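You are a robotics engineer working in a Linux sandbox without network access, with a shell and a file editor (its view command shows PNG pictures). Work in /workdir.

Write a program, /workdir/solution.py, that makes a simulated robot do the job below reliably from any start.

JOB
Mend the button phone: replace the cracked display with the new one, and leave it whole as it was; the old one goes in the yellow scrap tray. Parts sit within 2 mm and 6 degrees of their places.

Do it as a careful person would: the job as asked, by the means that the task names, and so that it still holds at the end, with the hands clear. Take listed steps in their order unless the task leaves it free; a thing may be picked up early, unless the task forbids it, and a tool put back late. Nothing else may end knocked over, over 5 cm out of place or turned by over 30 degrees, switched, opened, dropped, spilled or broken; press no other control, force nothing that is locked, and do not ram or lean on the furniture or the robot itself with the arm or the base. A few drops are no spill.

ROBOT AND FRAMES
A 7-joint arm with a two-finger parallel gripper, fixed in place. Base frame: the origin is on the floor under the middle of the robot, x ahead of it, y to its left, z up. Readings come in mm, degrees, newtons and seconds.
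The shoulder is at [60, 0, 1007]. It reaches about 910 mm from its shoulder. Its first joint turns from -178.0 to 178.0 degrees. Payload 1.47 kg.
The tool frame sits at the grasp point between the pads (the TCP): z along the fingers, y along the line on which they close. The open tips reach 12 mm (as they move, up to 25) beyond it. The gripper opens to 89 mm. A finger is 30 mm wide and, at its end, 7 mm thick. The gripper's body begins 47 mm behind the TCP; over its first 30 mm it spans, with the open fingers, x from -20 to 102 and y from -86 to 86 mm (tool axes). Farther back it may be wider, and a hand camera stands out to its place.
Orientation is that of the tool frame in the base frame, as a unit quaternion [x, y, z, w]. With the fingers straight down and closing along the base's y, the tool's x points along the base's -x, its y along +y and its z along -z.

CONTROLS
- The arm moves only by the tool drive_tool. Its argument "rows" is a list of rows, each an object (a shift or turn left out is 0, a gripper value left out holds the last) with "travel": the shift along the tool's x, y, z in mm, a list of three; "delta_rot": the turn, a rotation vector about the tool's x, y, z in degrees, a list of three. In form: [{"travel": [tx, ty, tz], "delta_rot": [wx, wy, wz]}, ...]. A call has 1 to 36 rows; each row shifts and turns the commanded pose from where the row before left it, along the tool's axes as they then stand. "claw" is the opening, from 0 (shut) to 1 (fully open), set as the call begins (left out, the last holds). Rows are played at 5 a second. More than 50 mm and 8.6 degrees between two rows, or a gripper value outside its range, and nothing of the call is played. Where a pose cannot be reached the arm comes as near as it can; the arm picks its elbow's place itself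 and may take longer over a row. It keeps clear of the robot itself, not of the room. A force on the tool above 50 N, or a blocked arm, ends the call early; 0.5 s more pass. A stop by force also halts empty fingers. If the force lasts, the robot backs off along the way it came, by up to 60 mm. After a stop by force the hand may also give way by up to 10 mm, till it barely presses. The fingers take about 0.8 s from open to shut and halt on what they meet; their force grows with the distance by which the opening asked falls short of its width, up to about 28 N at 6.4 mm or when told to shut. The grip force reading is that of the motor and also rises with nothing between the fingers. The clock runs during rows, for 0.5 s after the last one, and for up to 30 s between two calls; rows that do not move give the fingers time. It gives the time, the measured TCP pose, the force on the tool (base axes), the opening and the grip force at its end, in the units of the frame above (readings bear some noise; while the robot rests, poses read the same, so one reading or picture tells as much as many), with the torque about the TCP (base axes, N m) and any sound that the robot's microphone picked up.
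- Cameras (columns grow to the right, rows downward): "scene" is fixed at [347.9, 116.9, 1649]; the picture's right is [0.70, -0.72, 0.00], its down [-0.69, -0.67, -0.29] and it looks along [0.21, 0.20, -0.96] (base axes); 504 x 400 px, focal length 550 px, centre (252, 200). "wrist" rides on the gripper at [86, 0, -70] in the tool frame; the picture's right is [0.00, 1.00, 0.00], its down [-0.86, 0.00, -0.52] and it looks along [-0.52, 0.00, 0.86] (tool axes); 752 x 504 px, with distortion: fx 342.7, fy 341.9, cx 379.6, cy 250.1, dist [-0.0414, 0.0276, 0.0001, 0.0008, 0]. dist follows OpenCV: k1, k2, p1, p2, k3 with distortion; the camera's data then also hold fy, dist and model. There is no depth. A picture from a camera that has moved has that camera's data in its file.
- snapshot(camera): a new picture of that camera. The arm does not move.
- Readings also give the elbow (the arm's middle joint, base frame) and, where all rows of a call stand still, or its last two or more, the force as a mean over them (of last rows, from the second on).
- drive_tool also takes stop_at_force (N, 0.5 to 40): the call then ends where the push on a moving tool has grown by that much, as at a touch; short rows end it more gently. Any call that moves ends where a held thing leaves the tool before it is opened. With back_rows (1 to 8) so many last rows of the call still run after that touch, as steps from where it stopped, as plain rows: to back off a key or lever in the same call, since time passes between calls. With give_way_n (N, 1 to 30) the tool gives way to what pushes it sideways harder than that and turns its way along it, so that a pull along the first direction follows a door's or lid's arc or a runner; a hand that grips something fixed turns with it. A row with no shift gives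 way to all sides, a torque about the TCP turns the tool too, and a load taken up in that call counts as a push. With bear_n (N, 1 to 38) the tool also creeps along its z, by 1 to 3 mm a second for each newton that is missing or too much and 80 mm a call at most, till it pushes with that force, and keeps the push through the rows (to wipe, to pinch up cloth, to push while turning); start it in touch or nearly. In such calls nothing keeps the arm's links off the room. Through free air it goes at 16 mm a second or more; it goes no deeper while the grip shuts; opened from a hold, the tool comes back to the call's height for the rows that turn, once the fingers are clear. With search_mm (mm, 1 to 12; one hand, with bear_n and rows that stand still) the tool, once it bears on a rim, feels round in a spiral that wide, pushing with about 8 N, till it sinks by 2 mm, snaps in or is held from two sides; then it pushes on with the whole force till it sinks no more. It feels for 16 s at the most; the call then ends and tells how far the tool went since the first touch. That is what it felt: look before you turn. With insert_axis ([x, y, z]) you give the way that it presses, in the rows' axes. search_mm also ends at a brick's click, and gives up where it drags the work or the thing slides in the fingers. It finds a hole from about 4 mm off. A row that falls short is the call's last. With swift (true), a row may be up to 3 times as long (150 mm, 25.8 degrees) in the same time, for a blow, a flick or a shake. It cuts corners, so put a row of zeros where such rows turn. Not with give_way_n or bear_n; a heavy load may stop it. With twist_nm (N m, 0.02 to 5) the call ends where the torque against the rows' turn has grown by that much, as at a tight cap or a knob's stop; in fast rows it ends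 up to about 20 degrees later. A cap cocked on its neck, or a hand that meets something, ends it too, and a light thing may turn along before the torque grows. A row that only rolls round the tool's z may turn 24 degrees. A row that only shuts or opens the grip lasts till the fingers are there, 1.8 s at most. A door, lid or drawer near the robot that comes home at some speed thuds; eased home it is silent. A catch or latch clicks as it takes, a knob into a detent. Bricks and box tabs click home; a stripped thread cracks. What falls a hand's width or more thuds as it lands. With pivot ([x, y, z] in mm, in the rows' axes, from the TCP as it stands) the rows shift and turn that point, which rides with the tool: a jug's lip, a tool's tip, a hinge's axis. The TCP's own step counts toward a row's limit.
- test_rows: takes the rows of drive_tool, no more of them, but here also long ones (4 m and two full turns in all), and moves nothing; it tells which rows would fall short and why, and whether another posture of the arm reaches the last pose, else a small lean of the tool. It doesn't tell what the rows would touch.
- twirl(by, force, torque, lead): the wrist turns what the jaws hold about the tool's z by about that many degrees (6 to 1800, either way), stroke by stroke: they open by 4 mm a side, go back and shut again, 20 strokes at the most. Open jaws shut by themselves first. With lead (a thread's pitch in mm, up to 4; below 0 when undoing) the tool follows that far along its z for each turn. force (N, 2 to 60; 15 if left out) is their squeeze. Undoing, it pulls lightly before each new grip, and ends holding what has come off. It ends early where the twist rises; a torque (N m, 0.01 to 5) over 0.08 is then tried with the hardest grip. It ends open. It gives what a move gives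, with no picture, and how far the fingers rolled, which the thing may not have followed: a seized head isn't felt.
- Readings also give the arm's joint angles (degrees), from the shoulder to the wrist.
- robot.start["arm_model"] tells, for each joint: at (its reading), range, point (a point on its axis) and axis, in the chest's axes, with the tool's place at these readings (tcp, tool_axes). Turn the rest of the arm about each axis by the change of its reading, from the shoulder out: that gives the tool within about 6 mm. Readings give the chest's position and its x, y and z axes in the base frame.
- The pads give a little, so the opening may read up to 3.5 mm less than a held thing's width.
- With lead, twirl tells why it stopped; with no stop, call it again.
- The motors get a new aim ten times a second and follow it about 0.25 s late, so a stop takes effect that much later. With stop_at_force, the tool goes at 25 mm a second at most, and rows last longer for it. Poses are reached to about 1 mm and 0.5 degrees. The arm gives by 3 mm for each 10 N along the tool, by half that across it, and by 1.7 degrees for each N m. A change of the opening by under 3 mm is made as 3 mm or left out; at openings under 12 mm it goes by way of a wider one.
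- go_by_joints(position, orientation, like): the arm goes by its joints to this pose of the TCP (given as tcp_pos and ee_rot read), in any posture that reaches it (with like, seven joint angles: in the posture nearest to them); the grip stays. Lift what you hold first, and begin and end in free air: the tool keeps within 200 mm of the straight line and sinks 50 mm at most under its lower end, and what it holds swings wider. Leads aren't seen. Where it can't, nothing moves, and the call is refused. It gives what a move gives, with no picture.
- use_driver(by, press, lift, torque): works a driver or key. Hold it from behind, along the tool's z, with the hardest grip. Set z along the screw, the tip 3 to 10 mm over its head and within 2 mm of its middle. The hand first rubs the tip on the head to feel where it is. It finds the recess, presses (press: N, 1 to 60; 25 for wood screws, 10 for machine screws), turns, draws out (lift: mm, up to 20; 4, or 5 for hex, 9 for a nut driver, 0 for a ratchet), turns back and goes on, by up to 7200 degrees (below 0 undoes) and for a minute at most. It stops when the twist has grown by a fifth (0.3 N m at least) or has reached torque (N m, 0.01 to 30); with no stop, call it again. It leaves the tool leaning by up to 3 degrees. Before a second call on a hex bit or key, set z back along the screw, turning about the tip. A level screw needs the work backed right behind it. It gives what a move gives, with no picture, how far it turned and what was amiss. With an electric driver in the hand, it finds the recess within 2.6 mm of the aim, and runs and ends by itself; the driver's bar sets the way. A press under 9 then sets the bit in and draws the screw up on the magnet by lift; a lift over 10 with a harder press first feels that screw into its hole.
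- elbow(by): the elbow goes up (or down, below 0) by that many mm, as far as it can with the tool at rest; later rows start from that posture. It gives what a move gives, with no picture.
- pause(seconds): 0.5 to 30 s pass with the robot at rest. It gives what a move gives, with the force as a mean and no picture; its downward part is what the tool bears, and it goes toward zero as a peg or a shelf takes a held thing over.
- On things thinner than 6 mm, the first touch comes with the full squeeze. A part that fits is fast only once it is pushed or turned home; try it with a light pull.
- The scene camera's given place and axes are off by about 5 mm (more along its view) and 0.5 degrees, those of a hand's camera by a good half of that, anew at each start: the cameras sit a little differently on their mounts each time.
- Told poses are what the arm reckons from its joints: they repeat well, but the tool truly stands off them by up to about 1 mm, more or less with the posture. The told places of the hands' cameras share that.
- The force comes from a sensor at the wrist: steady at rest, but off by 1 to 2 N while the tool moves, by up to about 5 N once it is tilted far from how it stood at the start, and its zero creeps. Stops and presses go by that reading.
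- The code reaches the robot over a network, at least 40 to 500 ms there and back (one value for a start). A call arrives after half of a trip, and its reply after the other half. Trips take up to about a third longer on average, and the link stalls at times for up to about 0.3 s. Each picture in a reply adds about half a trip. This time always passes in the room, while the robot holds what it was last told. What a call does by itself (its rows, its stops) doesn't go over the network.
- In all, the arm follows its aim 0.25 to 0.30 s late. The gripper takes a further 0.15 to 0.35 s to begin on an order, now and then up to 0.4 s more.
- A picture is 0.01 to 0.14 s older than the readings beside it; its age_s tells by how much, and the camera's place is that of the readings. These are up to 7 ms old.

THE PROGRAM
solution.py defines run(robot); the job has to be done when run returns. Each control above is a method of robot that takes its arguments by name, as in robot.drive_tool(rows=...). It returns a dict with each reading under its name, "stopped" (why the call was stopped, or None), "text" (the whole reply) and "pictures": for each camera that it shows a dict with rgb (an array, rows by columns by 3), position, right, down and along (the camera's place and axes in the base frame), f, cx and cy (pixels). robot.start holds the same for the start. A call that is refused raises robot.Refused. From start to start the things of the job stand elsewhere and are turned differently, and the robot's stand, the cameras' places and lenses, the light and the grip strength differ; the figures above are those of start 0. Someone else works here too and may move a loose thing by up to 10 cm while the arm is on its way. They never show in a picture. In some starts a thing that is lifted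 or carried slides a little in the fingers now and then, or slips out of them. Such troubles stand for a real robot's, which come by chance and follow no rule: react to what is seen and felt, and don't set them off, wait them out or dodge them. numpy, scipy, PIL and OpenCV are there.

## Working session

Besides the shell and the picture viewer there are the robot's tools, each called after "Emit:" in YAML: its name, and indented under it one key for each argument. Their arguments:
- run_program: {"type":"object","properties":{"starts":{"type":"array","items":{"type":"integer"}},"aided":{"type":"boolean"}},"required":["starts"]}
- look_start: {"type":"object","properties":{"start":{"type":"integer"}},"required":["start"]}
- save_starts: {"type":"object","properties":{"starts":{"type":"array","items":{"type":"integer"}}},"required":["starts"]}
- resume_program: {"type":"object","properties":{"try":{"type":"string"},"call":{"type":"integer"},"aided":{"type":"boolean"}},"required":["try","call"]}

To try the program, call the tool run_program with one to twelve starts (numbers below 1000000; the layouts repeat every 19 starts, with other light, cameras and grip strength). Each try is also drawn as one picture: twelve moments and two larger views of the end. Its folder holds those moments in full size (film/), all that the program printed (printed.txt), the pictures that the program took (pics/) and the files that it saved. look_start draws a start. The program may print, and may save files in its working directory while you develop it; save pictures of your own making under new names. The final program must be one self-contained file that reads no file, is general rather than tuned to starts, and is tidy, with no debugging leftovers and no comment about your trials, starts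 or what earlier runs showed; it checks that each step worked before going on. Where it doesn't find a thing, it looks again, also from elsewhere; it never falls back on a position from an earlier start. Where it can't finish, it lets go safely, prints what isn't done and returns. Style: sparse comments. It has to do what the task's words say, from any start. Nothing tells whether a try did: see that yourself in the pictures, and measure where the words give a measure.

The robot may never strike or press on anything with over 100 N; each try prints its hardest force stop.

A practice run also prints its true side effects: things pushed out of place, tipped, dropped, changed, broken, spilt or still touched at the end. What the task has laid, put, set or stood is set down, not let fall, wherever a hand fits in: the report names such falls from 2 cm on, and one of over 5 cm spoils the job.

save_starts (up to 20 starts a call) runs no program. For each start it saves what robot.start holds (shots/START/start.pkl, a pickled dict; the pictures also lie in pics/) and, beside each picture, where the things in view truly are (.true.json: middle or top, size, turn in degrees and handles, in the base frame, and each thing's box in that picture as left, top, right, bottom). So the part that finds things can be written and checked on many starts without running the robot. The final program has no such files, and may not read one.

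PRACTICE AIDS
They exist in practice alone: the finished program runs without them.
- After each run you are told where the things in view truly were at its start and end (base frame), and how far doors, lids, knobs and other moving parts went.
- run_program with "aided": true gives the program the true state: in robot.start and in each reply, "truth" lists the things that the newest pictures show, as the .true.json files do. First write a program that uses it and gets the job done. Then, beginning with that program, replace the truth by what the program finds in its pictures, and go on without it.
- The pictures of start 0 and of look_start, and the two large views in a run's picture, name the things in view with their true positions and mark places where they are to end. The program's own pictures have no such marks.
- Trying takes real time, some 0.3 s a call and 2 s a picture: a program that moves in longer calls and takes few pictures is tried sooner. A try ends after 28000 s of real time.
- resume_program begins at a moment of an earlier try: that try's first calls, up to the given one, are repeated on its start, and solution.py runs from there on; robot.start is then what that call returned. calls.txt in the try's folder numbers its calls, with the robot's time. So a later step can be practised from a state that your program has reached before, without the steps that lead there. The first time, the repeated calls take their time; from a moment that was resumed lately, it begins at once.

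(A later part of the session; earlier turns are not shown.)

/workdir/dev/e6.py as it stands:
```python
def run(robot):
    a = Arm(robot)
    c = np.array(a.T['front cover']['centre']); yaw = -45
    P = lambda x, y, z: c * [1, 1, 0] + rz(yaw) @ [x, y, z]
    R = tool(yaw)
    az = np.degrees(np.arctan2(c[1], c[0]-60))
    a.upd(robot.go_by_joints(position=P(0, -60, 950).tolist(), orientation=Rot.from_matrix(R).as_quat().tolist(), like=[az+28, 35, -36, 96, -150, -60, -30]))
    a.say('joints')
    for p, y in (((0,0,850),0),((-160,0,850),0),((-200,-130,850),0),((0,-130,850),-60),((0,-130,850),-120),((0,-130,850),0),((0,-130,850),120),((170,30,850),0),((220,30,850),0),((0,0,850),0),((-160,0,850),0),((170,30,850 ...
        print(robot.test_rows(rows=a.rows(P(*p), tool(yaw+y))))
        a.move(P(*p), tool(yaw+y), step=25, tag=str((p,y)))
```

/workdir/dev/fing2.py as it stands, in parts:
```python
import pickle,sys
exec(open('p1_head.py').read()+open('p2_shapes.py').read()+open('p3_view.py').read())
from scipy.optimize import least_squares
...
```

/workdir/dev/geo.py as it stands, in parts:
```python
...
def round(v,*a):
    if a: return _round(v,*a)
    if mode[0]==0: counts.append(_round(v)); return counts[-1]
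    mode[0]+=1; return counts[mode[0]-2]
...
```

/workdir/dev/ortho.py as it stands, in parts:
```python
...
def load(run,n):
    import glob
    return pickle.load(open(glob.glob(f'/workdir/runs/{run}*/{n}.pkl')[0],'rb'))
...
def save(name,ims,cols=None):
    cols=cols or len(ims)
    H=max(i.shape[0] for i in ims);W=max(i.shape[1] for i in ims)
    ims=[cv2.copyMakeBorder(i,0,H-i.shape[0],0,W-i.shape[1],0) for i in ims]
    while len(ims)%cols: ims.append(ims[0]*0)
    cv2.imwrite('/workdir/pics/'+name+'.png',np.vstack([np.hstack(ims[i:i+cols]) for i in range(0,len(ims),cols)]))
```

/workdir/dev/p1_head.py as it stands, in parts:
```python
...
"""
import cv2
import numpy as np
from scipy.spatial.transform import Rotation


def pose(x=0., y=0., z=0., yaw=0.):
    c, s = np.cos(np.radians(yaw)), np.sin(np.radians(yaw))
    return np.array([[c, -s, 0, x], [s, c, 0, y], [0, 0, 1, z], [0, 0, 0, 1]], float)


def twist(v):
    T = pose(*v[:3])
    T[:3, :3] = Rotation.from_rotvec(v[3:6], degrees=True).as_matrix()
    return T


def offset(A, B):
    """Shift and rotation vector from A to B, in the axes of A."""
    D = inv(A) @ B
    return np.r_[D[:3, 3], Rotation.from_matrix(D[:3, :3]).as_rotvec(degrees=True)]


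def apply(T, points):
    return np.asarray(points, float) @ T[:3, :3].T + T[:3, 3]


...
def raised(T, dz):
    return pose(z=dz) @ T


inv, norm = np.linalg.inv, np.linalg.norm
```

```bash
cd /workdir/dev && python3 - <<'EOF'
s=open('p1_head.py').read()
s=s.replace("import cv2\n","from functools import lru_cache\n\nimport cv2\n").replace("import Rotation\n\n\n","import Rotation\n\ninv, norm = np.linalg.inv, np.linalg.norm\n\n\n")
s=s.replace("    return pose(z=dz) @ T\n\n\ninv, norm = np.linalg.inv, np.linalg.norm\n\n\n","    return pose(z=dz) @ T\n\n\n")
open('p1_head.py','w').write(s)
EOF
cat > p2_shapes.py <<'EOF'
# A shape is a table of edge samples: point, direction, colour weights and the height of the wall below the point.
# The thing lies on the left of the direction, where the weighted colour is higher.
LIGHT, DARK, ANY = (.33, .34, .33), (-.33, -.34, -.33), (0, 0, 0)
RED, NOT_RED, GREEN, YELLOW = (.8, -.6, -.2), (-.8, .6, .2), (-.8, .8, 0), (.5, .3, -.8)


def line(a, b, colour, pitch=1.2, wall=0.):
    a, b = np.array(a, float), np.array(b, float)
    n = max(1, round(norm(b - a) / pitch))
    return np.array([np.r_[a + (b - a) * (i + .5) / n, (b - a) / norm(b - a), colour, wall] for i in range(n)])


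def arc(x, y, z, r, colour, n=12, start=0, span=360, wall=0.):
    angles = np.radians(start + span * (np.arange(n) + .5) / n)
    return np.array([[x + r * c, y + r * s, z, -s, c, 0, *colour, wall]
                     for c, s in zip(np.cos(angles), np.sin(angles))])


def box(half, y0, y1, z, colour, sides='nrfl', x=0., trim=1., pitch=1.2, wall=0.):
    """The near, right, far and left sides of a level rectangle."""
    x0, x1 = x - half, x + half
    ends = {'n': ((x0 + trim, y0, z), (x1 - trim, y0, z)), 'r': ((x1, y0 + trim, z), (x1, y1 - trim, z)),
            'f': ((x1 - trim, y1, z), (x0 + trim, y1, z)), 'l': ((x0, y1 - trim, z), (x0, y0 + trim, z))}
    return np.vstack([line(*ends[side], colour, pitch, wall) for side in sides])


def placed(T, shape):
    return np.c_[apply(T, shape[:, :3]), shape[:, 3:6] @ T[:3, :3].T, shape[:, 6:]]


def tip_depth(opening):
    """How far the fingertips reach beyond the TCP; they swing on links of 55 mm."""
    return np.sqrt(55. ** 2 - (opening / 2 - 9.) ** 2) - 30.


def finger_shape(opening):
    outline = [((0, 15.28, 32), (0, 15.28, 6), 1.3), ((0, 10, 0), (0, -10, 0), 1.3),
               ((3, -14.75, .53), (6, -14.75, .53), .3), ((7, -15.28, 4), (7, -15.28, 14), 1.3),
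               ((7.23, -13.96, 14), (7.23, -13.96, 29), 1.5)]
    return np.vstack([placed(pose(side * opening / 2, 0, -tip_depth(opening)),
                             line(np.multiply(a, (side, 1, 1)), np.multiply(b, (side, 1, 1)), colour, pitch))
                      for side, colour in ((1, DARK), (-1, LIGHT)) for a, b, pitch in outline])


# The phone's frame lies in the middle of the board's top, a part's frame under the place where it is gripped.
TABLE, CARRY = -26., 13.
JIG = np.vstack([box(41.5, -83.5, 83.5, -18.8, NOT_RED, trim=5, pitch=6, wall=6), arc(0, -63.1, -5.4, 4, RED, 24)]
                + [arc(x, y, -17.7, 3, LIGHT) for x in (-33.2, 33.2) for y in (-75.4, 75.4)])
BOARD = np.vstack([JIG] + [arc(x, y, 0, 2.6, RED) for x in (-12, 0, 12) for y in (-13.5, -22.5, -30.5, -38.5, -46.5)])
TRAY = box(50, -60, 60, 21, YELLOW, trim=10, pitch=4, wall=20)
DISPLAY = np.vstack([box(16.9, -22, 21.85, 3.2, LIGHT, 'rfl'), box(15.57, -16.53, 20.65, 3.2, DARK),
                     box(11.1, -21.6, -17.1, 3.2, YELLOW, pitch=.6)])
BEZEL = np.vstack([box(18.45, -23.9, 32.4, 3.6, ANY, 'nrl'), box(15.6, -16.35, 21, 3.6, ANY, 'nf'),
                   box(8.6, 22.6, 32, 3.85, DARK, 'rl', trim=2, pitch=.6), box(8.6, 22.6, 32, 3.6, DARK, 'n', trim=2, pitch=.6)])
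EARPIECE = box(5.4, 25.35, 29.7, 7.05, LIGHT, pitch=.8)
KEYPAD = np.vstack([box(20.03, -23.1, 23, 4.6, ANY, 'rl', trim=4), box(20.03, -23.1, 23, 0, ANY, 'n', trim=15),
                    box(17, 23, 29.6, 5.15, ANY, 'f', pitch=2)]
                   + [box(4, -20.4, 0, 4.7, DARK, 'n', x=x) for x in (-11.85, 0, 11.85)]
                   + [box(1.55, y - 2.4, y + 2.4, 9.53, LIGHT, 'nf', x=x, pitch=.75)
                      for x in (-11.85, 0, 11.85) for y in (5.1, -2.3, -9.7)]
                   + [box(1.55, -19.5, -14.7, 9.53, LIGHT, pitch=.75)]
                   + [box(5.48, 10, 15.6, 9, colour, 'rfl', x=x, pitch=.8) for x, colour in ((-11.85, GREEN), (11.85, RED))]
                   + [box(5.48, 16, 22.3, 9, DARK, 'f', x=x) for x in (-11.85, 11.85)])
COVER = np.vstack([box(24.45, -56.5, 56.5, 12.8, RED, trim=9, pitch=2, wall=12.8),
                   box(18.35, -50.9, -5.75, 12.8, NOT_RED, 'n', pitch=2), box(15, 4.1, 41, 12.8, NOT_RED, 'n', pitch=2),
                   box(18.35, -50.9, -5.75, 12.8, DARK, 'rfl', pitch=2.5)])
PHONE = np.vstack([JIG, placed(pose(z=-4), COVER[::2])])


EOF
cat > p3_view.py <<'EOF'
def told_camera(picture):
    camera = pose(*picture['position'])
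    axes = np.array([picture['right'], picture['down'], picture['along']], float).T
    camera[:3, :3] = Rotation.from_matrix(axes).as_matrix()
    return camera


class View:
    """A picture in linear light, its camera's pose and the blocks (pose, low and high corner) that hide parts of it."""

    def __init__(self, picture, camera=None, blocks=()):
        self.rgb = (np.asarray(picture['rgb'], np.float32) / 255) ** 2.2
        self.camera = told_camera(picture) if camera is None else camera
        self.focal = np.array([picture['f'], picture.get('fy', picture['f'])])
        self.centre = np.array([picture['cx'], picture['cy']])
        self.dist = picture.get('dist', np.zeros(5))
        self.blocks = list(blocks)

    def project(self, points):
        q = apply(inv(self.camera), points)
        depth = np.maximum(q[..., 2], 1.)
        x, y = np.clip(q[..., 0] / depth, -3, 3), np.clip(q[..., 1] / depth, -3, 3)
        k1, k2, p1, p2, k3 = self.dist
        r = x * x + y * y
        g = 1 + r * (k1 + r * (k2 + r * k3))
        bent = [x * g + 2 * p1 * x * y + p2 * (r + 2 * x * x), y * g + 2 * p2 * x * y + p1 * (r + 2 * y * y)]
        return np.stack(bent, -1) * self.focal + self.centre

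    def sample(self, uv, method=cv2.INTER_CUBIC):
        uv = uv.astype(np.float32)
        return cv2.remap(self.rgb, uv[..., 0], uv[..., 1], method, borderMode=cv2.BORDER_CONSTANT)

    def plan(self, T, cells, cell):
        """Log colours of the plane of T on a square grid, y by x, as if seen from above."""
        steps = cell * np.arange(-cells, cells + 1)
        grid = np.stack(np.broadcast_arrays(steps, steps[:, None], 0), -1)
        return np.log(self.sample(self.project(apply(T, grid)), cv2.INTER_LINEAR) + .01)

    def visible(self, shape, T):
        """The samples of a shape at T that show; a wall that faces the camera is outlined by its foot."""
        shape = shape.copy()
        toward = apply(inv(T), self.camera[:3, 3]) - shape[:, :3]
        shape[:, 2] -= shape[:, 9] * (toward[:, 0] * shape[:, 4] > toward[:, 1] * shape[:, 3])
        points = apply(T, shape[:, :3])
        uv = self.project(points)
        seen = ((uv > 5) & (uv < np.array(self.rgb.shape[1::-1]) - 6)).all(-1)
        for frame, low, high in self.blocks:
            eye = apply(inv(frame), self.camera[:3, 3])
            ray = apply(inv(frame), points) - eye + 1e-9
            a, b = (np.array(low) - eye) / ray, (np.array(high) - eye) / ray
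            seen &= np.minimum(a, b).max(-1) > np.minimum(np.maximum(a, b).min(-1), 1)
        return shape[seen]

    def edges(self, shape, T, reach):
        """For each sample, the best edge within reach pixels across it: its place, normal and strength."""
        uv = self.project(apply(T, shape[:, :3]))
        along = self.project(apply(T, shape[:, :3] + .2 * shape[:, 3:6])) - uv
        along /= norm(along, axis=1, keepdims=True) + 1e-9
        normal = np.stack([along[:, 1], -along[:, 0]], 1)
        steps = np.arange(-reach - 1.5, reach + 1.51, .5)
        path = uv[:, None] + steps[:, None] * normal[:, None]
        profile = sum(self.sample(path + k * along[:, None]) for k in (-1, 0, 1)).clip(0) / 3
        left, right = profile[:, 4:] + profile[:, 3:-1], profile[:, 1:-3] + profile[:, :-4]

        def response(slope):
            signed = (slope * shape[:, None, 6:9]).sum(2)
            return np.where(shape[:, 6:9].any(1)[:, None], signed, .6 * norm(slope, axis=2))

        # Each step is scaled by the brightness round it, but its neighbours by the same, so that the peak stays true.
        slope, scale, steps = left - right, .75 * (left + right)[:, 1:-1] + .03, steps[3:-3]
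        before, here, after = (response(part / scale) for part in (slope[:, :-2], slope[:, 1:-1], slope[:, 2:]))
        peaks = np.where((here >= before) & (here > after), here, 0)
        best = np.arange(len(uv)), np.argmax(np.minimum(peaks, .3) / (1 + (steps / reach) ** 2), 1)
        shift = .25 * (after - before)[best] / np.maximum((2 * here - before - after)[best], 1e-6)
        return uv + (steps[best[1]] + np.clip(shift, -.5, .5))[:, None] * normal, normal, peaks[best]


EOF
cat > p4_find.py <<'EOF'
def fit(sights, start, sigma, reach=6.):
    """The pose near start that lays each (view, shape) on its edges, and the share of samples that meet one."""
    change, prior = np.zeros(6), np.diag(1 / np.square(np.array(sigma, float)))
    total = sum(len(shape) for _, shape in sights)
    for reach in np.round(2 * np.r_[reach, np.geomspace(reach, 1.5, 4), 1.5]) / 2:
        T = start @ twist(change)
        nudged = [start @ twist(change + step) for step in .01 * np.eye(6)]
        rows, shown = [np.zeros((0, 7))], 0
        for view, shape in sights:
            shape = view.visible(shape, T)
            shown += len(shape)
            if len(shape):
                uv, normal, strength = view.edges(shape, T, reach)
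                gaps = np.array([((uv - view.project(apply(P, shape[:, :3]))) * normal).sum(1) for P in [T] + nudged])
                rows.append(np.c_[gaps[0], (gaps[0] - gaps[1:]).T / .01][strength > .06])
        rows = np.vstack(rows)
        gap, slope, step = rows[:, 0], rows[:, 1:], np.zeros(6)
        for width in reach * np.array([.6, .4, .25, .2, .2]):
            weighted = slope.T / (1 + ((gap - slope @ step) / width) ** 2) / (.3 * reach) ** 2
            step = np.linalg.solve(weighted @ slope + prior, weighted @ gap - prior @ change)
        change += step
    return start @ twist(change), (abs(gap - slope @ step) < .8).sum() / max(shown, .4 * total)


def candidates(view, shape, around, radius, count=5):
    """Poses in the level of around at which the picture's edges run most like the shape's."""
    cell = max(1., 1.3 * norm(view.camera[:3, 3] - around[:3, 3]) / view.focal[0])
    shape = shape[np.linspace(0, len(shape) - 1, min(len(shape), 70)).astype(int)]
    inner, margin = int(radius / cell), int(norm(shape[:, :2], axis=1).max() / cell) + 1

    @lru_cache(None)
    def gradient(z, colour):
        plan = cv2.GaussianBlur(view.plan(raised(around, z), inner + margin, cell), (0, 0), .6)
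        if any(colour):
            plan = plan @ np.float32(colour)
        gx, gy = (np.atleast_3d(cv2.Sobel(plan, -1, k, 1 - k, ksize=1)) for k in (1, 0))
        size = np.sqrt((gx * gx + gy * gy).sum(2, keepdims=True) + .02 * gx.shape[2])
        return gx / size, gy / size

    @lru_cache(None)
    def match(z, wall, colour, sector):
        if wall:
            return np.maximum(match(z, 0, colour, sector), match(z - wall, 0, colour, sector))
        gx, gy = gradient(z, colour)
        across = gy * np.float32(np.cos(sector * np.pi / 8)) - gx * np.float32(np.sin(sector * np.pi / 8))
        across = across[..., 0].clip(0) if any(colour) else norm(across, axis=2)
        return cv2.dilate(np.uint8(255 * across * across * across), np.ones((3, 3)))

    found, turns = [], int(2.4 * margin)
    for yaw in np.arange(turns) * 360 / turns:
        score = np.zeros((inner + 1, inner + 1), np.uint16)
        for x, y, z, dx, dy, _, *colour, wall in placed(pose(yaw=yaw), shape).tolist():
            layer = match(3 * round(z / 3), 3 * round(wall / 3), tuple(colour), round(np.arctan2(dy, dx) * 8 / np.pi) % 16)
            score += layer[margin + round(y / cell)::2, margin + round(x / cell)::2][:inner + 1, :inner + 1]
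        for _ in range(2):
            _, best, _, (u, v) = cv2.minMaxLoc(score)
            found.append((best / 255 / len(shape), pose((2 * u - inner) * cell, (2 * v - inner) * cell, 0, yaw)))
            cv2.circle(score, (u, v), margin // 3, 0, -1)
    kept = []
    for score, T in sorted(found, key=lambda entry: -entry[0]):
        if len(kept) < count and all(norm(offset(T, other)) > 15 for other in kept):
            kept.append(T)
    return [around @ T for T in kept]


def search(view, shape, around, radius, sigma):
    """Fitted poses of the shape with their shares, the best first."""
    fits = [fit([(view, shape)], T, sigma) for T in candidates(view, shape, around, radius)]
    return sorted(fits, key=lambda entry: -entry[1])


EOF
cat > t1.py <<'EOF'
import pickle,sys,json,glob,time
exec(''.join(open(f).read() for f in sorted(glob.glob('/workdir/dev/p[1-4]_*.py'))))
cv2.setNumThreads(1)
def truth(s):
    T={}
    for f in glob.glob(f'/workdir/shots/{s%19}/**/*.true.json',recursive=True)+glob.glob(f'/workdir/shots/{s%19+19}/**/*.true.json',recursive=True):
        j=json.load(open(f))
        for t in (j['things'] if isinstance(j,dict) else j): T[t['name']]=t
    return T
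if __name__=='__main__':
  for s in eval(sys.argv[1]):
    d=pickle.load(open(f'/workdir/shots/{s}/start.pkl','rb'));c=truth(s)['front cover']['centre'];G=pose(c[0],c[1],766,-45)
    v=View(d['pictures']['scene']);t=time.time();R=[]
    for z in range(640,921,70):
        R+=search(v,PHONE,pose(450,0,z),600,[9,9,40,.3,.3,5])
    R.sort(key=lambda e:-e[1]);wrong=[q for T,q in R if norm(offset(G,T))>40]
    print(s,offset(G,R[0][0]).round(1),round(R[0][1],2),'wrong',round(wrong[0],2),round(time.time()-t,1),flush=True)
EOF
export OMP_NUM_THREADS=1; python3 t1.py "range(0,4)"
```

```text
0 [ 5.4 -6.6 -0.7  0.3  0.  -0.4] 0.6 wrong 0.53 10.3
1 [ 0.5 -1.7 -3.   0.4 -0.1 -0.2] 0.59 wrong 0.51 8.2
2 [ 3.  -0.1 -2.   0.1 -0.2 -0. ] 0.71 wrong 0.56 6.6
3 [ 8.7 -7.7  6.6  0.2 -0.1 -1.2] 0.55 wrong 0.48 9.2
```

```bash
cd /workdir/dev && cat > draw.py <<'EOF'
def draw(view, items, scale=3, pad=15, text=''):
    """items: (shape, T); crop round them, turned by 180 degrees."""
    im = np.uint8(255 * view.rgb[..., ::-1] ** (.8 / 2.2))
    uvs = np.vstack([view.project(apply(T, s[:, :3])) for s, T in items])
    lo = np.clip(uvs.min(0) - pad, 0, np.array(im.shape[1::-1]) - 20).astype(int); hi = np.clip(uvs.max(0) + pad, lo + 20, im.shape[1::-1]).astype(int)
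    im = cv2.resize(im[lo[1]:hi[1], lo[0]:hi[0]], None, fx=scale, fy=scale, interpolation=cv2.INTER_CUBIC)
    for s, T in items:
        s = view.visible(s, T)
        if not len(s): continue
        p = view.project(apply(T, s[:, :3])); uv, n, st = view.edges(s, T, 1.5)
        for a, g, k in zip(p, abs(((uv - p) * n).sum(1)), st):
            c = (0, 0, 255) if k < .06 or g > .8 else (0, 255, 255) if g > .35 else (0, 255, 0)
            cv2.circle(im, tuple(np.round(((a - lo + .5) * scale - .5) * 8).astype(int).tolist()), 6, c, -1, cv2.LINE_AA, 3)
    im = np.ascontiguousarray(im[::-1, ::-1]); cv2.putText(im, text, (3, 14), 0, .5, (255, 255, 0))
    return im
EOF
cat > t2.py <<'EOF'
from t1 import *
exec(open('draw.py').read())
from ortho import save
ims=[]
for s in range(0,12):
    d=pickle.load(open(f'/workdir/shots/{s}/start.pkl','rb'));c=truth(s)['front cover']['centre'];G=pose(c[0],c[1],766,-45)
    v=View(d['pictures']['scene']);R=search(v,PHONE,G,30,[9,9,40,.3,.3,5]);ims.append(draw(v,[(PHONE,R[0][0])],3,6,f'{s} {R[0][1]:.2f} {R[1][1]:.2f}'))
save('a',ims,6)
EOF
python3 t2.py
```

```text
(no output)
```

View /workdir/pics/a.png

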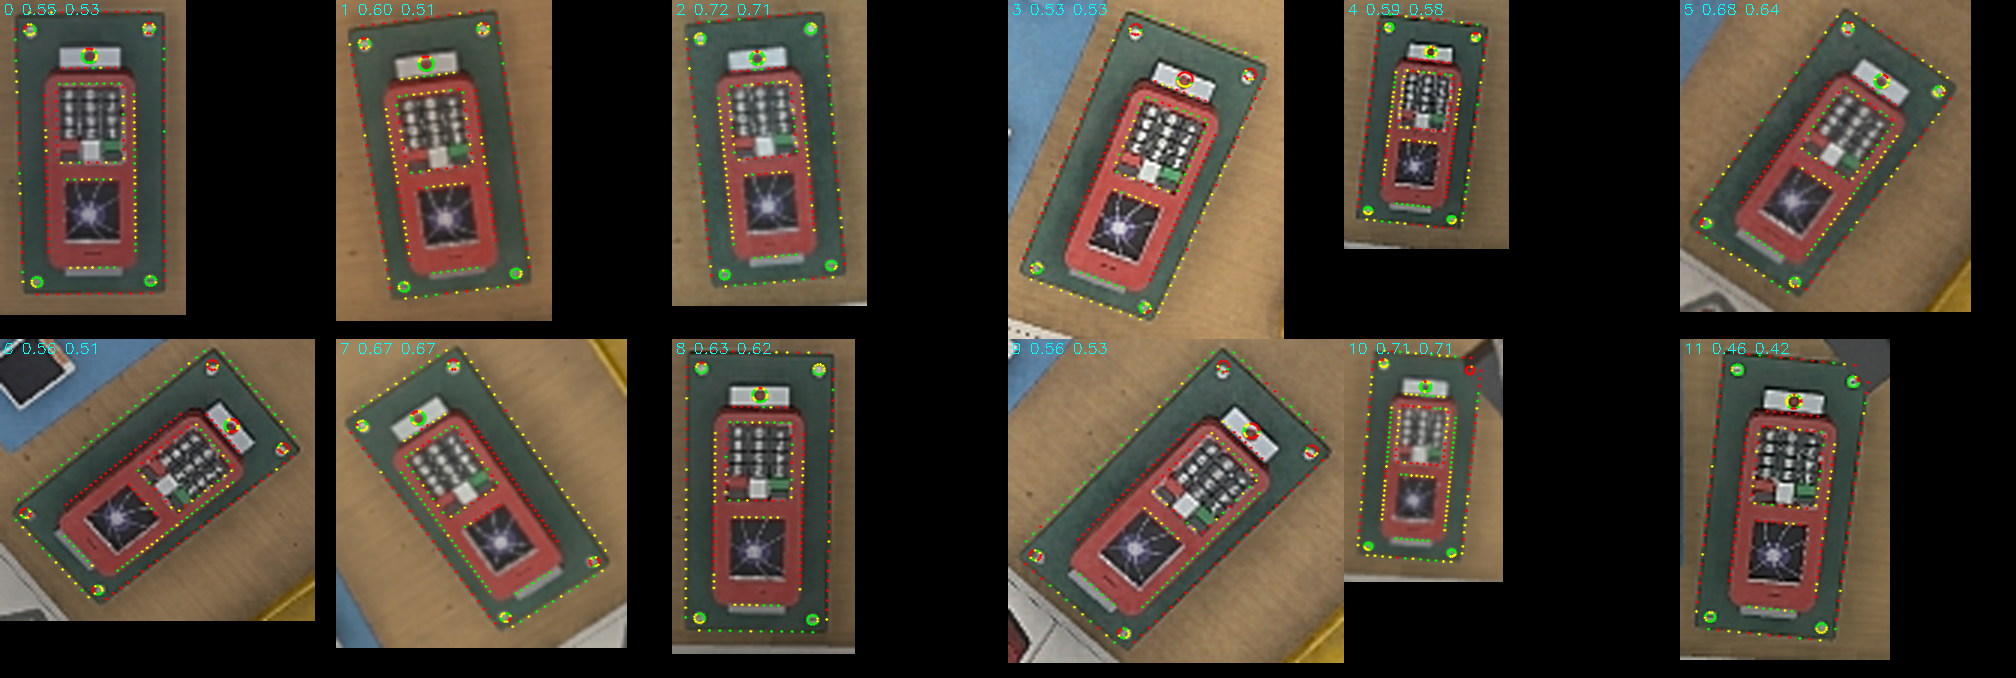

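```bash
cd /workdir/dev && python3 - <<'EOF'
s=open('p3_view.py').read()
i=s.index("        left, right = profile");j=s.index("        best = np.arange")
s=s[:i]+'''        slope = norm(profile[:, 4:] + profile[:, 3:-1] - profile[:, 1:-3] - profile[:, :-4], axis=2)
        before, here, after, steps = slope[:, :-2], slope[:, 1:-1], slope[:, 2:], steps[3:-3]
        contrast = np.log((profile[:, 5:-1] + .005) / (profile[:, 1:-5] + .005))
        signed = (contrast * shape[:, None, 6:9]).sum(2)
        strength = np.where(shape[:, 6:9].any(1)[:, None], signed, .5 * norm(contrast, axis=2))
        peaks = np.where((here >= before) & (here > after), strength, 0)
'''+s[j:]
s=s.replace("np.minimum(peaks, .3)","np.minimum(peaks, .5)").replace("1e-6)","1e-9)")
open('p3_view.py','w').write(s)
s=open('p4_find.py').read()
s=s.replace("np.zeros((0, 7))","np.zeros((0, 8))")
s=s.replace("rows.append(np.c_[gaps[0], (gaps[0] - gaps[1:]).T / .01][strength > .06])","rows.append(np.c_[np.clip(strength / .2 - .4, 0, 1), gaps[0], (gaps[0] - gaps[1:]).T / .01])")
s=s.replace("gap, slope, step = rows[:, 0], rows[:, 1:], np.zeros(6)","trust, gap, slope, step = rows[:, 0], rows[:, 1], rows[:, 2:], np.zeros(6)")
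s=s.replace("weighted = slope.T /","weighted = slope.T * trust /")
s=s.replace("(abs(gap - slope @ step) < .8).sum()","trust[abs(gap - slope @ step) < .8].sum()")
open('p4_find.py','w').write(s)
EOF
sed -i 's/k < .06/k < .15/' draw.py; python3 t2.py
```

```text
(no output)
```

View /workdir/pics/a.png

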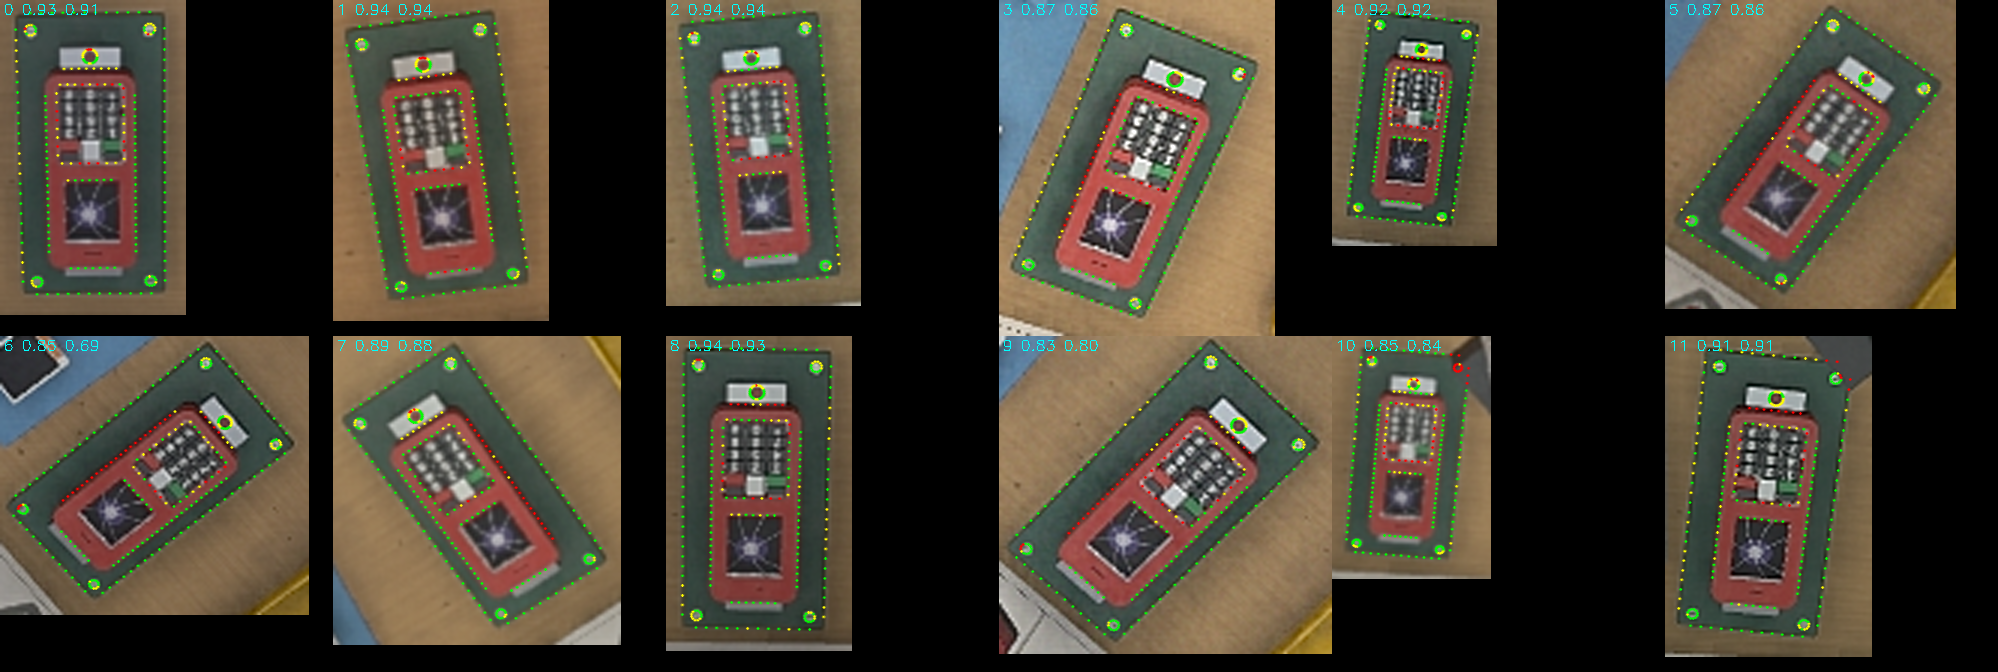

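```bash
cd /workdir/dev && export OMP_NUM_THREADS=1 OPENBLAS_NUM_THREADS=1; (python3 t1.py "range(0,20)" > /tmp/a.txt & python3 t1.py "range(20,39)" > /tmp/b.txt; wait; cat /tmp/a.txt /tmp/b.txt | tr -s ' ')
cat > t3.py <<'EOF'
from t1 import *
exec(open('draw.py').read())
from ortho import save
V=pickle.load(open('V0.pkl','rb'));PH=pose(564.3,309.7,766,-45)
FLIP=pose(yaw=90)@np.diag([-1,1,-1,1.])
def view(n,w):
    p=V[n];T=pose(*p['tcp']);T[:3,:3]=p['R'];H=T@inv(FLIP);x,z=w/2,-tip_depth(w);B=[]
    for side in(H,H@pose(yaw=180)): B+=[(side,(x+1.3,-16,z),(x+10,16,z+45)),(side,(x+2,-21,z+32),(x+45,21,z+90))]
    return View(p,blocks=B)
M=pose(663,162,751,-58);ims=[]
for n,w,S,G in (('kpre',62,COVER,PH@pose(z=-4)),('kheld6',40,KEYPAD,PH@pose(0,-29)),('kput6',50,KEYPAD,M@pose(-37.5,-57)),('bheld',37,BEZEL,PH@pose(0,20.5)),('bover6',37,BEZEL,M@pose(37.5,48,8)),('blift',37,BEZEL,PH@pose(0,20.5,24)),('dpre',42,DISPLAY,PH@pose(0,20.5)),('dput6',44,DISPLAY,PH@pose(-160,0,-22)),('bover6',37,DISPLAY,M@pose(-38,55)),('cmat0',89,DISPLAY,M@pose(-38,55)),('dput6',44,TRAY,PH@pose(-160,0,-26)),('cph0',89,TRAY,PH@pose(-160,0,-26))):
    v=view(n,w);t=time.time();R=search(v,S,G@pose(20,10,1),100,[9,9,5,2,2,5]);wrong=[round(q,2) for T,q in R if norm(offset(G,T))>10]
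    print(n,offset(G,R[0][0]).round(2),round(R[0][1],2),wrong[:2],round(time.time()-t,2))
    ims.append(draw(v,[(S,R[0][0])],1.3 if S is TRAY or S is COVER else 2.4,8,f'{n} {R[0][1]:.2f}'))
save('a',ims,4)
EOF
python3 t3.py
```

```text
Still running in the background as job /tmp/bash_jobs.1000/3dd9789da6cd (pid 2170).
```

View /workdir/pics/a.png

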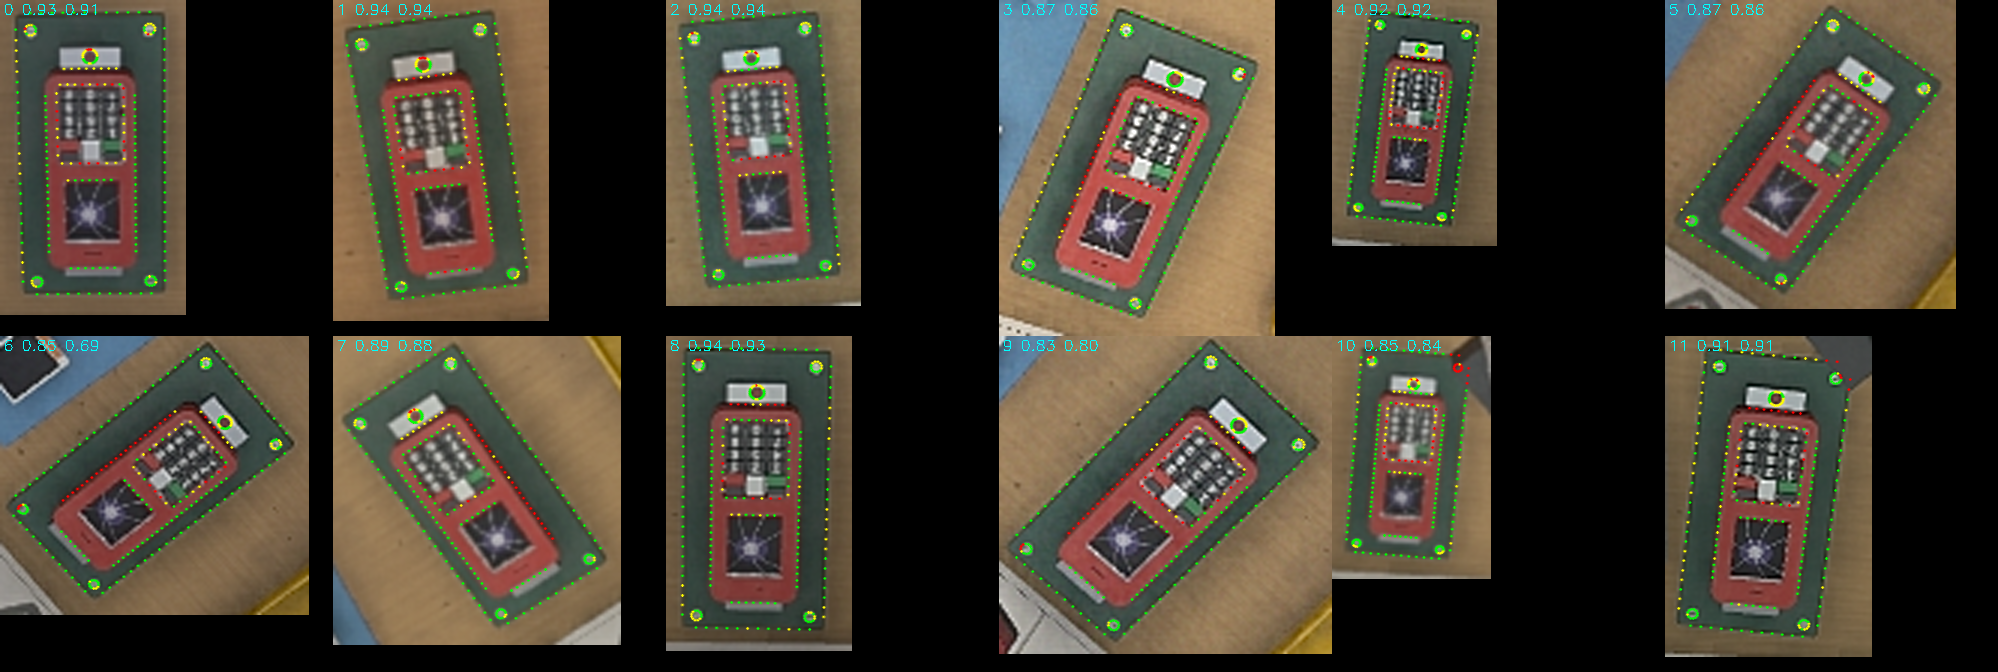

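```bash
cat /tmp/a.txt /tmp/b.txt | tr -s ' '; free -m; ps aux --sort=-rss | head -4 | cut -c1-150
```

```text
0 [ 5.1 -7.7 3.3 -0.2 -0.1 -0.4] 0.91 wrong 0.78 10.5
1 [ 0.1 -3.8 3.1 -0.2 0. -0.1] 0.94 wrong 0.81 8.9
2 [ 2.8 -1.4 2.2 -0.2 -0.1 -0. ] 0.95 wrong 0.8 9.2
3 [ 7.2 -6.8 3.7 -0.3 -0.1 -0.2] 0.92 wrong 0.76 11.0
4 [-7.8 -3.3 12.1 -0.2 -0. -0.5] 0.92 wrong 0.8 4.3
5 [ 5.9 -0.6 6.8 -0.2 -0.1 0.2] 0.9 wrong 0.76 7.7
6 [-4. 4.6 -5.7 -0.1 0. -0.2] 0.87 wrong 0.72 8.8
7 [-1.3 -9.7 8.4 -0.4 -0. -0.3] 0.9 wrong 0.73 5.8
8 [-9.4 -2.7 -5.7 -0.4 0.2 -0.1] 0.94 wrong 0.78 7.4
9 [ 8.1 1.3 -0.3 0.4 0. 0.2] 0.85 wrong 0.71 8.7
10 [-2.8 2.4 5.5 -0.1 -0.1 0.5] 0.85 wrong 0.74 3.5
20 [-3.4 1.4 1.8 -0.2 0.2 0. ] 0.95 wrong 0.79 7.6
21 [-3.6 -0.6 -4. -0.3 0. 0.2] 0.87 wrong 0.72 7.2
22 [-3.1 2.4 0. -0.2 -0. 0.2] 0.94 wrong 0.8 9.4
23 [ 5.2 -6.6 -2.2 -0.5 -0.1 0.1] 0.87 wrong 0.71 15.6
24 [-8.1 -4. 11.4 -0. 0.1 0.1] 0.93 wrong 0.8 3.5
25 [ 3. 4.3 5.1 -0.3 -0. -0. ] 0.93 wrong 0.81 6.9
26 [-8.2 2.4 -4.6 -0.1 0. 0.4] 0.88 wrong 0.74 12.1
27 [-13.3 2.3 7.7 -0.1 0.3 0.3] 0.94 wrong 0.78 8.3
28 [ 0.3 4. 3.8 -0.1 0. -0.7] 0.96 wrong 0.8 7.9
29 [ 2.1 -3.6 7.6 -0.1 0.1 0.2] 0.96 wrong 0.8 8.6
30 [ 3.4 -7.5 -1.2 -0.2 -0. 0. ] 0.94 wrong 0.81 462.4
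31 [-3.5 4.4 10.3 -0.2 0. 0.3] 0.95 wrong 0.8 5.7
32 [ 5.5 12.4 4.7 0.1 -0. -0.3] 0.96 wrong 0.8 5.5
33 [ 2.9 2.1 6.6 -0.2 -0.2 -0.3] 0.94 wrong 0.78 6.0
34 [-1.3 3.6 -9.4 -0.3 -0.1 -0.2] 0.87 wrong 0.72 11.9
35 [-11. -2.4 10.6 -0.1 0.3 -0.1] 0.89 wrong 0.74 8.2
               total        used        free      shared  buff/cache   available
Mem:            3984        2976        1057          13         148        1007
Swap:              0           0           0
USER       PID %CPU %MEM    VSZ   RSS TTY      STAT START   TIME COMMAND
root         1  0.4  0.3  65296 13048 ?        S<Ll 08:55   0:12 /process_api --firecracker-init --addr 0.0.0.0:2024 --max-ws-buffer-size 32768 --bloc
```

```bash
kill -- -$(cat /tmp/bash_jobs.1000/3dd9789da6cd/pid); cd /workdir/dev && python3 - <<'EOF'
s=open('p4_find.py').read()
i=s.index("        if wall:\n");j=s.index("        return cv2.dilate")
s=s[:i]+'''        across = 0
        for gx, gy in (gradient(height, colour) for height in {z, z - wall}):
            part = gy * np.float32(np.cos(sector * np.pi / 8)) - gx * np.float32(np.sin(sector * np.pi / 8))
            across = np.maximum(across, part[..., 0] if any(colour) else norm(part, axis=2))
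'''+s[j:]
open('p4_find.py','w').write(s)
EOF
export OMP_NUM_THREADS=1 OPENBLAS_NUM_THREADS=1
cat > t3.py <<'EOF'
from t1 import *
exec(open('draw.py').read())
from ortho import save
V=pickle.load(open('V0.pkl','rb'));PH=pose(564.3,309.7,766,-45)
FLIP=pose(yaw=90)@np.diag([-1,1,-1,1.])
def view(n,w):
    p=V[n];T=pose(*p['tcp']);T[:3,:3]=p['R'];H=T@inv(FLIP);x,z=w/2,-tip_depth(w);B=[]
    for side in(H,H@pose(yaw=180)): B+=[(side,(x+1.3,-16,z),(x+10,16,z+45)),(side,(x+2,-21,z+32),(x+45,21,z+90))]
    return View(p,blocks=B)
M=pose(663,162,751,-58);ims=[]
for n,w,S,G in (('kpre',62,COVER,PH@pose(z=-4)),('kheld6',40,KEYPAD,PH@pose(0,-29)),('kput6',50,KEYPAD,M@pose(-37.5,-57)),('bheld',37,BEZEL,PH@pose(0,20.5)),('bover6',37,BEZEL,M@pose(37.5,48,8)),('blift',37,BEZEL,PH@pose(0,20.5,24)),('dpre',42,DISPLAY,PH@pose(0,20.5)),('dput6',44,DISPLAY,PH@pose(-160,0,-22)),('bover6',37,DISPLAY,M@pose(-38,55)),('cmat0',89,DISPLAY,M@pose(-38,55)),('dput6',44,TRAY,PH@pose(-160,0,-26)),('cph0',89,TRAY,PH@pose(-160,0,-26))):
    v=view(n,w);t=time.time();R=search(v,S,G@pose(20,10,1),100,[9,9,5,2,2,5]);wrong=[float(round(q,2)) for T,q in R if norm(offset(G,T))>10]
    print(n,offset(G,R[0][0]).round(2),round(R[0][1],2),wrong[:2],round(time.time()-t,2))
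    ims.append(draw(v,[(S,R[0][0])],1.1 if S is TRAY or S is COVER else 2.1,8,f'{n} {R[0][1]:.2f}'))
save('a',ims,4)
EOF
python3 t3.py; /usr/bin/env time -v python3 t1.py "list(range(11,20))+[36,37,38]" 2>&1 | grep -E "wrong|Maximum res|No such"| tr -s ' '
```

```text
kpre [ 0.21 -0.31  0.46  0.06  0.17 -0.17] 0.88 [0.68, 0.61] 0.27
kheld6 [ 0.2  -0.23 -0.48  4.08 -0.15 -0.14] 0.63 [0.54, 0.47] 0.26
kput6 [-0.3  -1.12  0.25 -0.   -0.06 -0.15] 0.91 [0.54, 0.51] 0.26
bheld [ 0.32  0.11 -0.32  0.64 -0.12 -0.02] 0.91 [0.68, 0.39] 0.17
bover6 [ 0.33  0.31 -0.85  0.24  0.16  0.  ] 0.89 [0.73, 0.65] 0.19
blift [-0.17 -0.71 -0.23 -0.02  0.36  0.04] 0.86 [0.68, 0.51] 0.19
dpre [ 0.02  0.22 -0.22  0.13 -0.08 -0.04] 0.99 [0.62, 0.4] 0.15
dput6 [ 0.59 -0.18 -0.25  0.25  0.01 -0.36] 1.0 [0.72, 0.5] 0.18
bover6 [ 0.02 -0.02 -0.4  -0.19  0.38  0.25] 1.0 [0.63, 0.42] 0.2
cmat0 [ 1.2  -0.84  0.49  0.93 -0.31 -0.35] 0.93 [0.73, 0.47] 0.21
dput6 [-0.26  2.72 -0.92 -1.45  0.75  0.52] 0.81 [0.81, 0.21] 0.25
cph0 [13.98 -0.2   0.3  -0.11  0.4  -0.  ] 0.45 [0.45, 0.45] 0.2
env: ‘time’: No such file or directory
```

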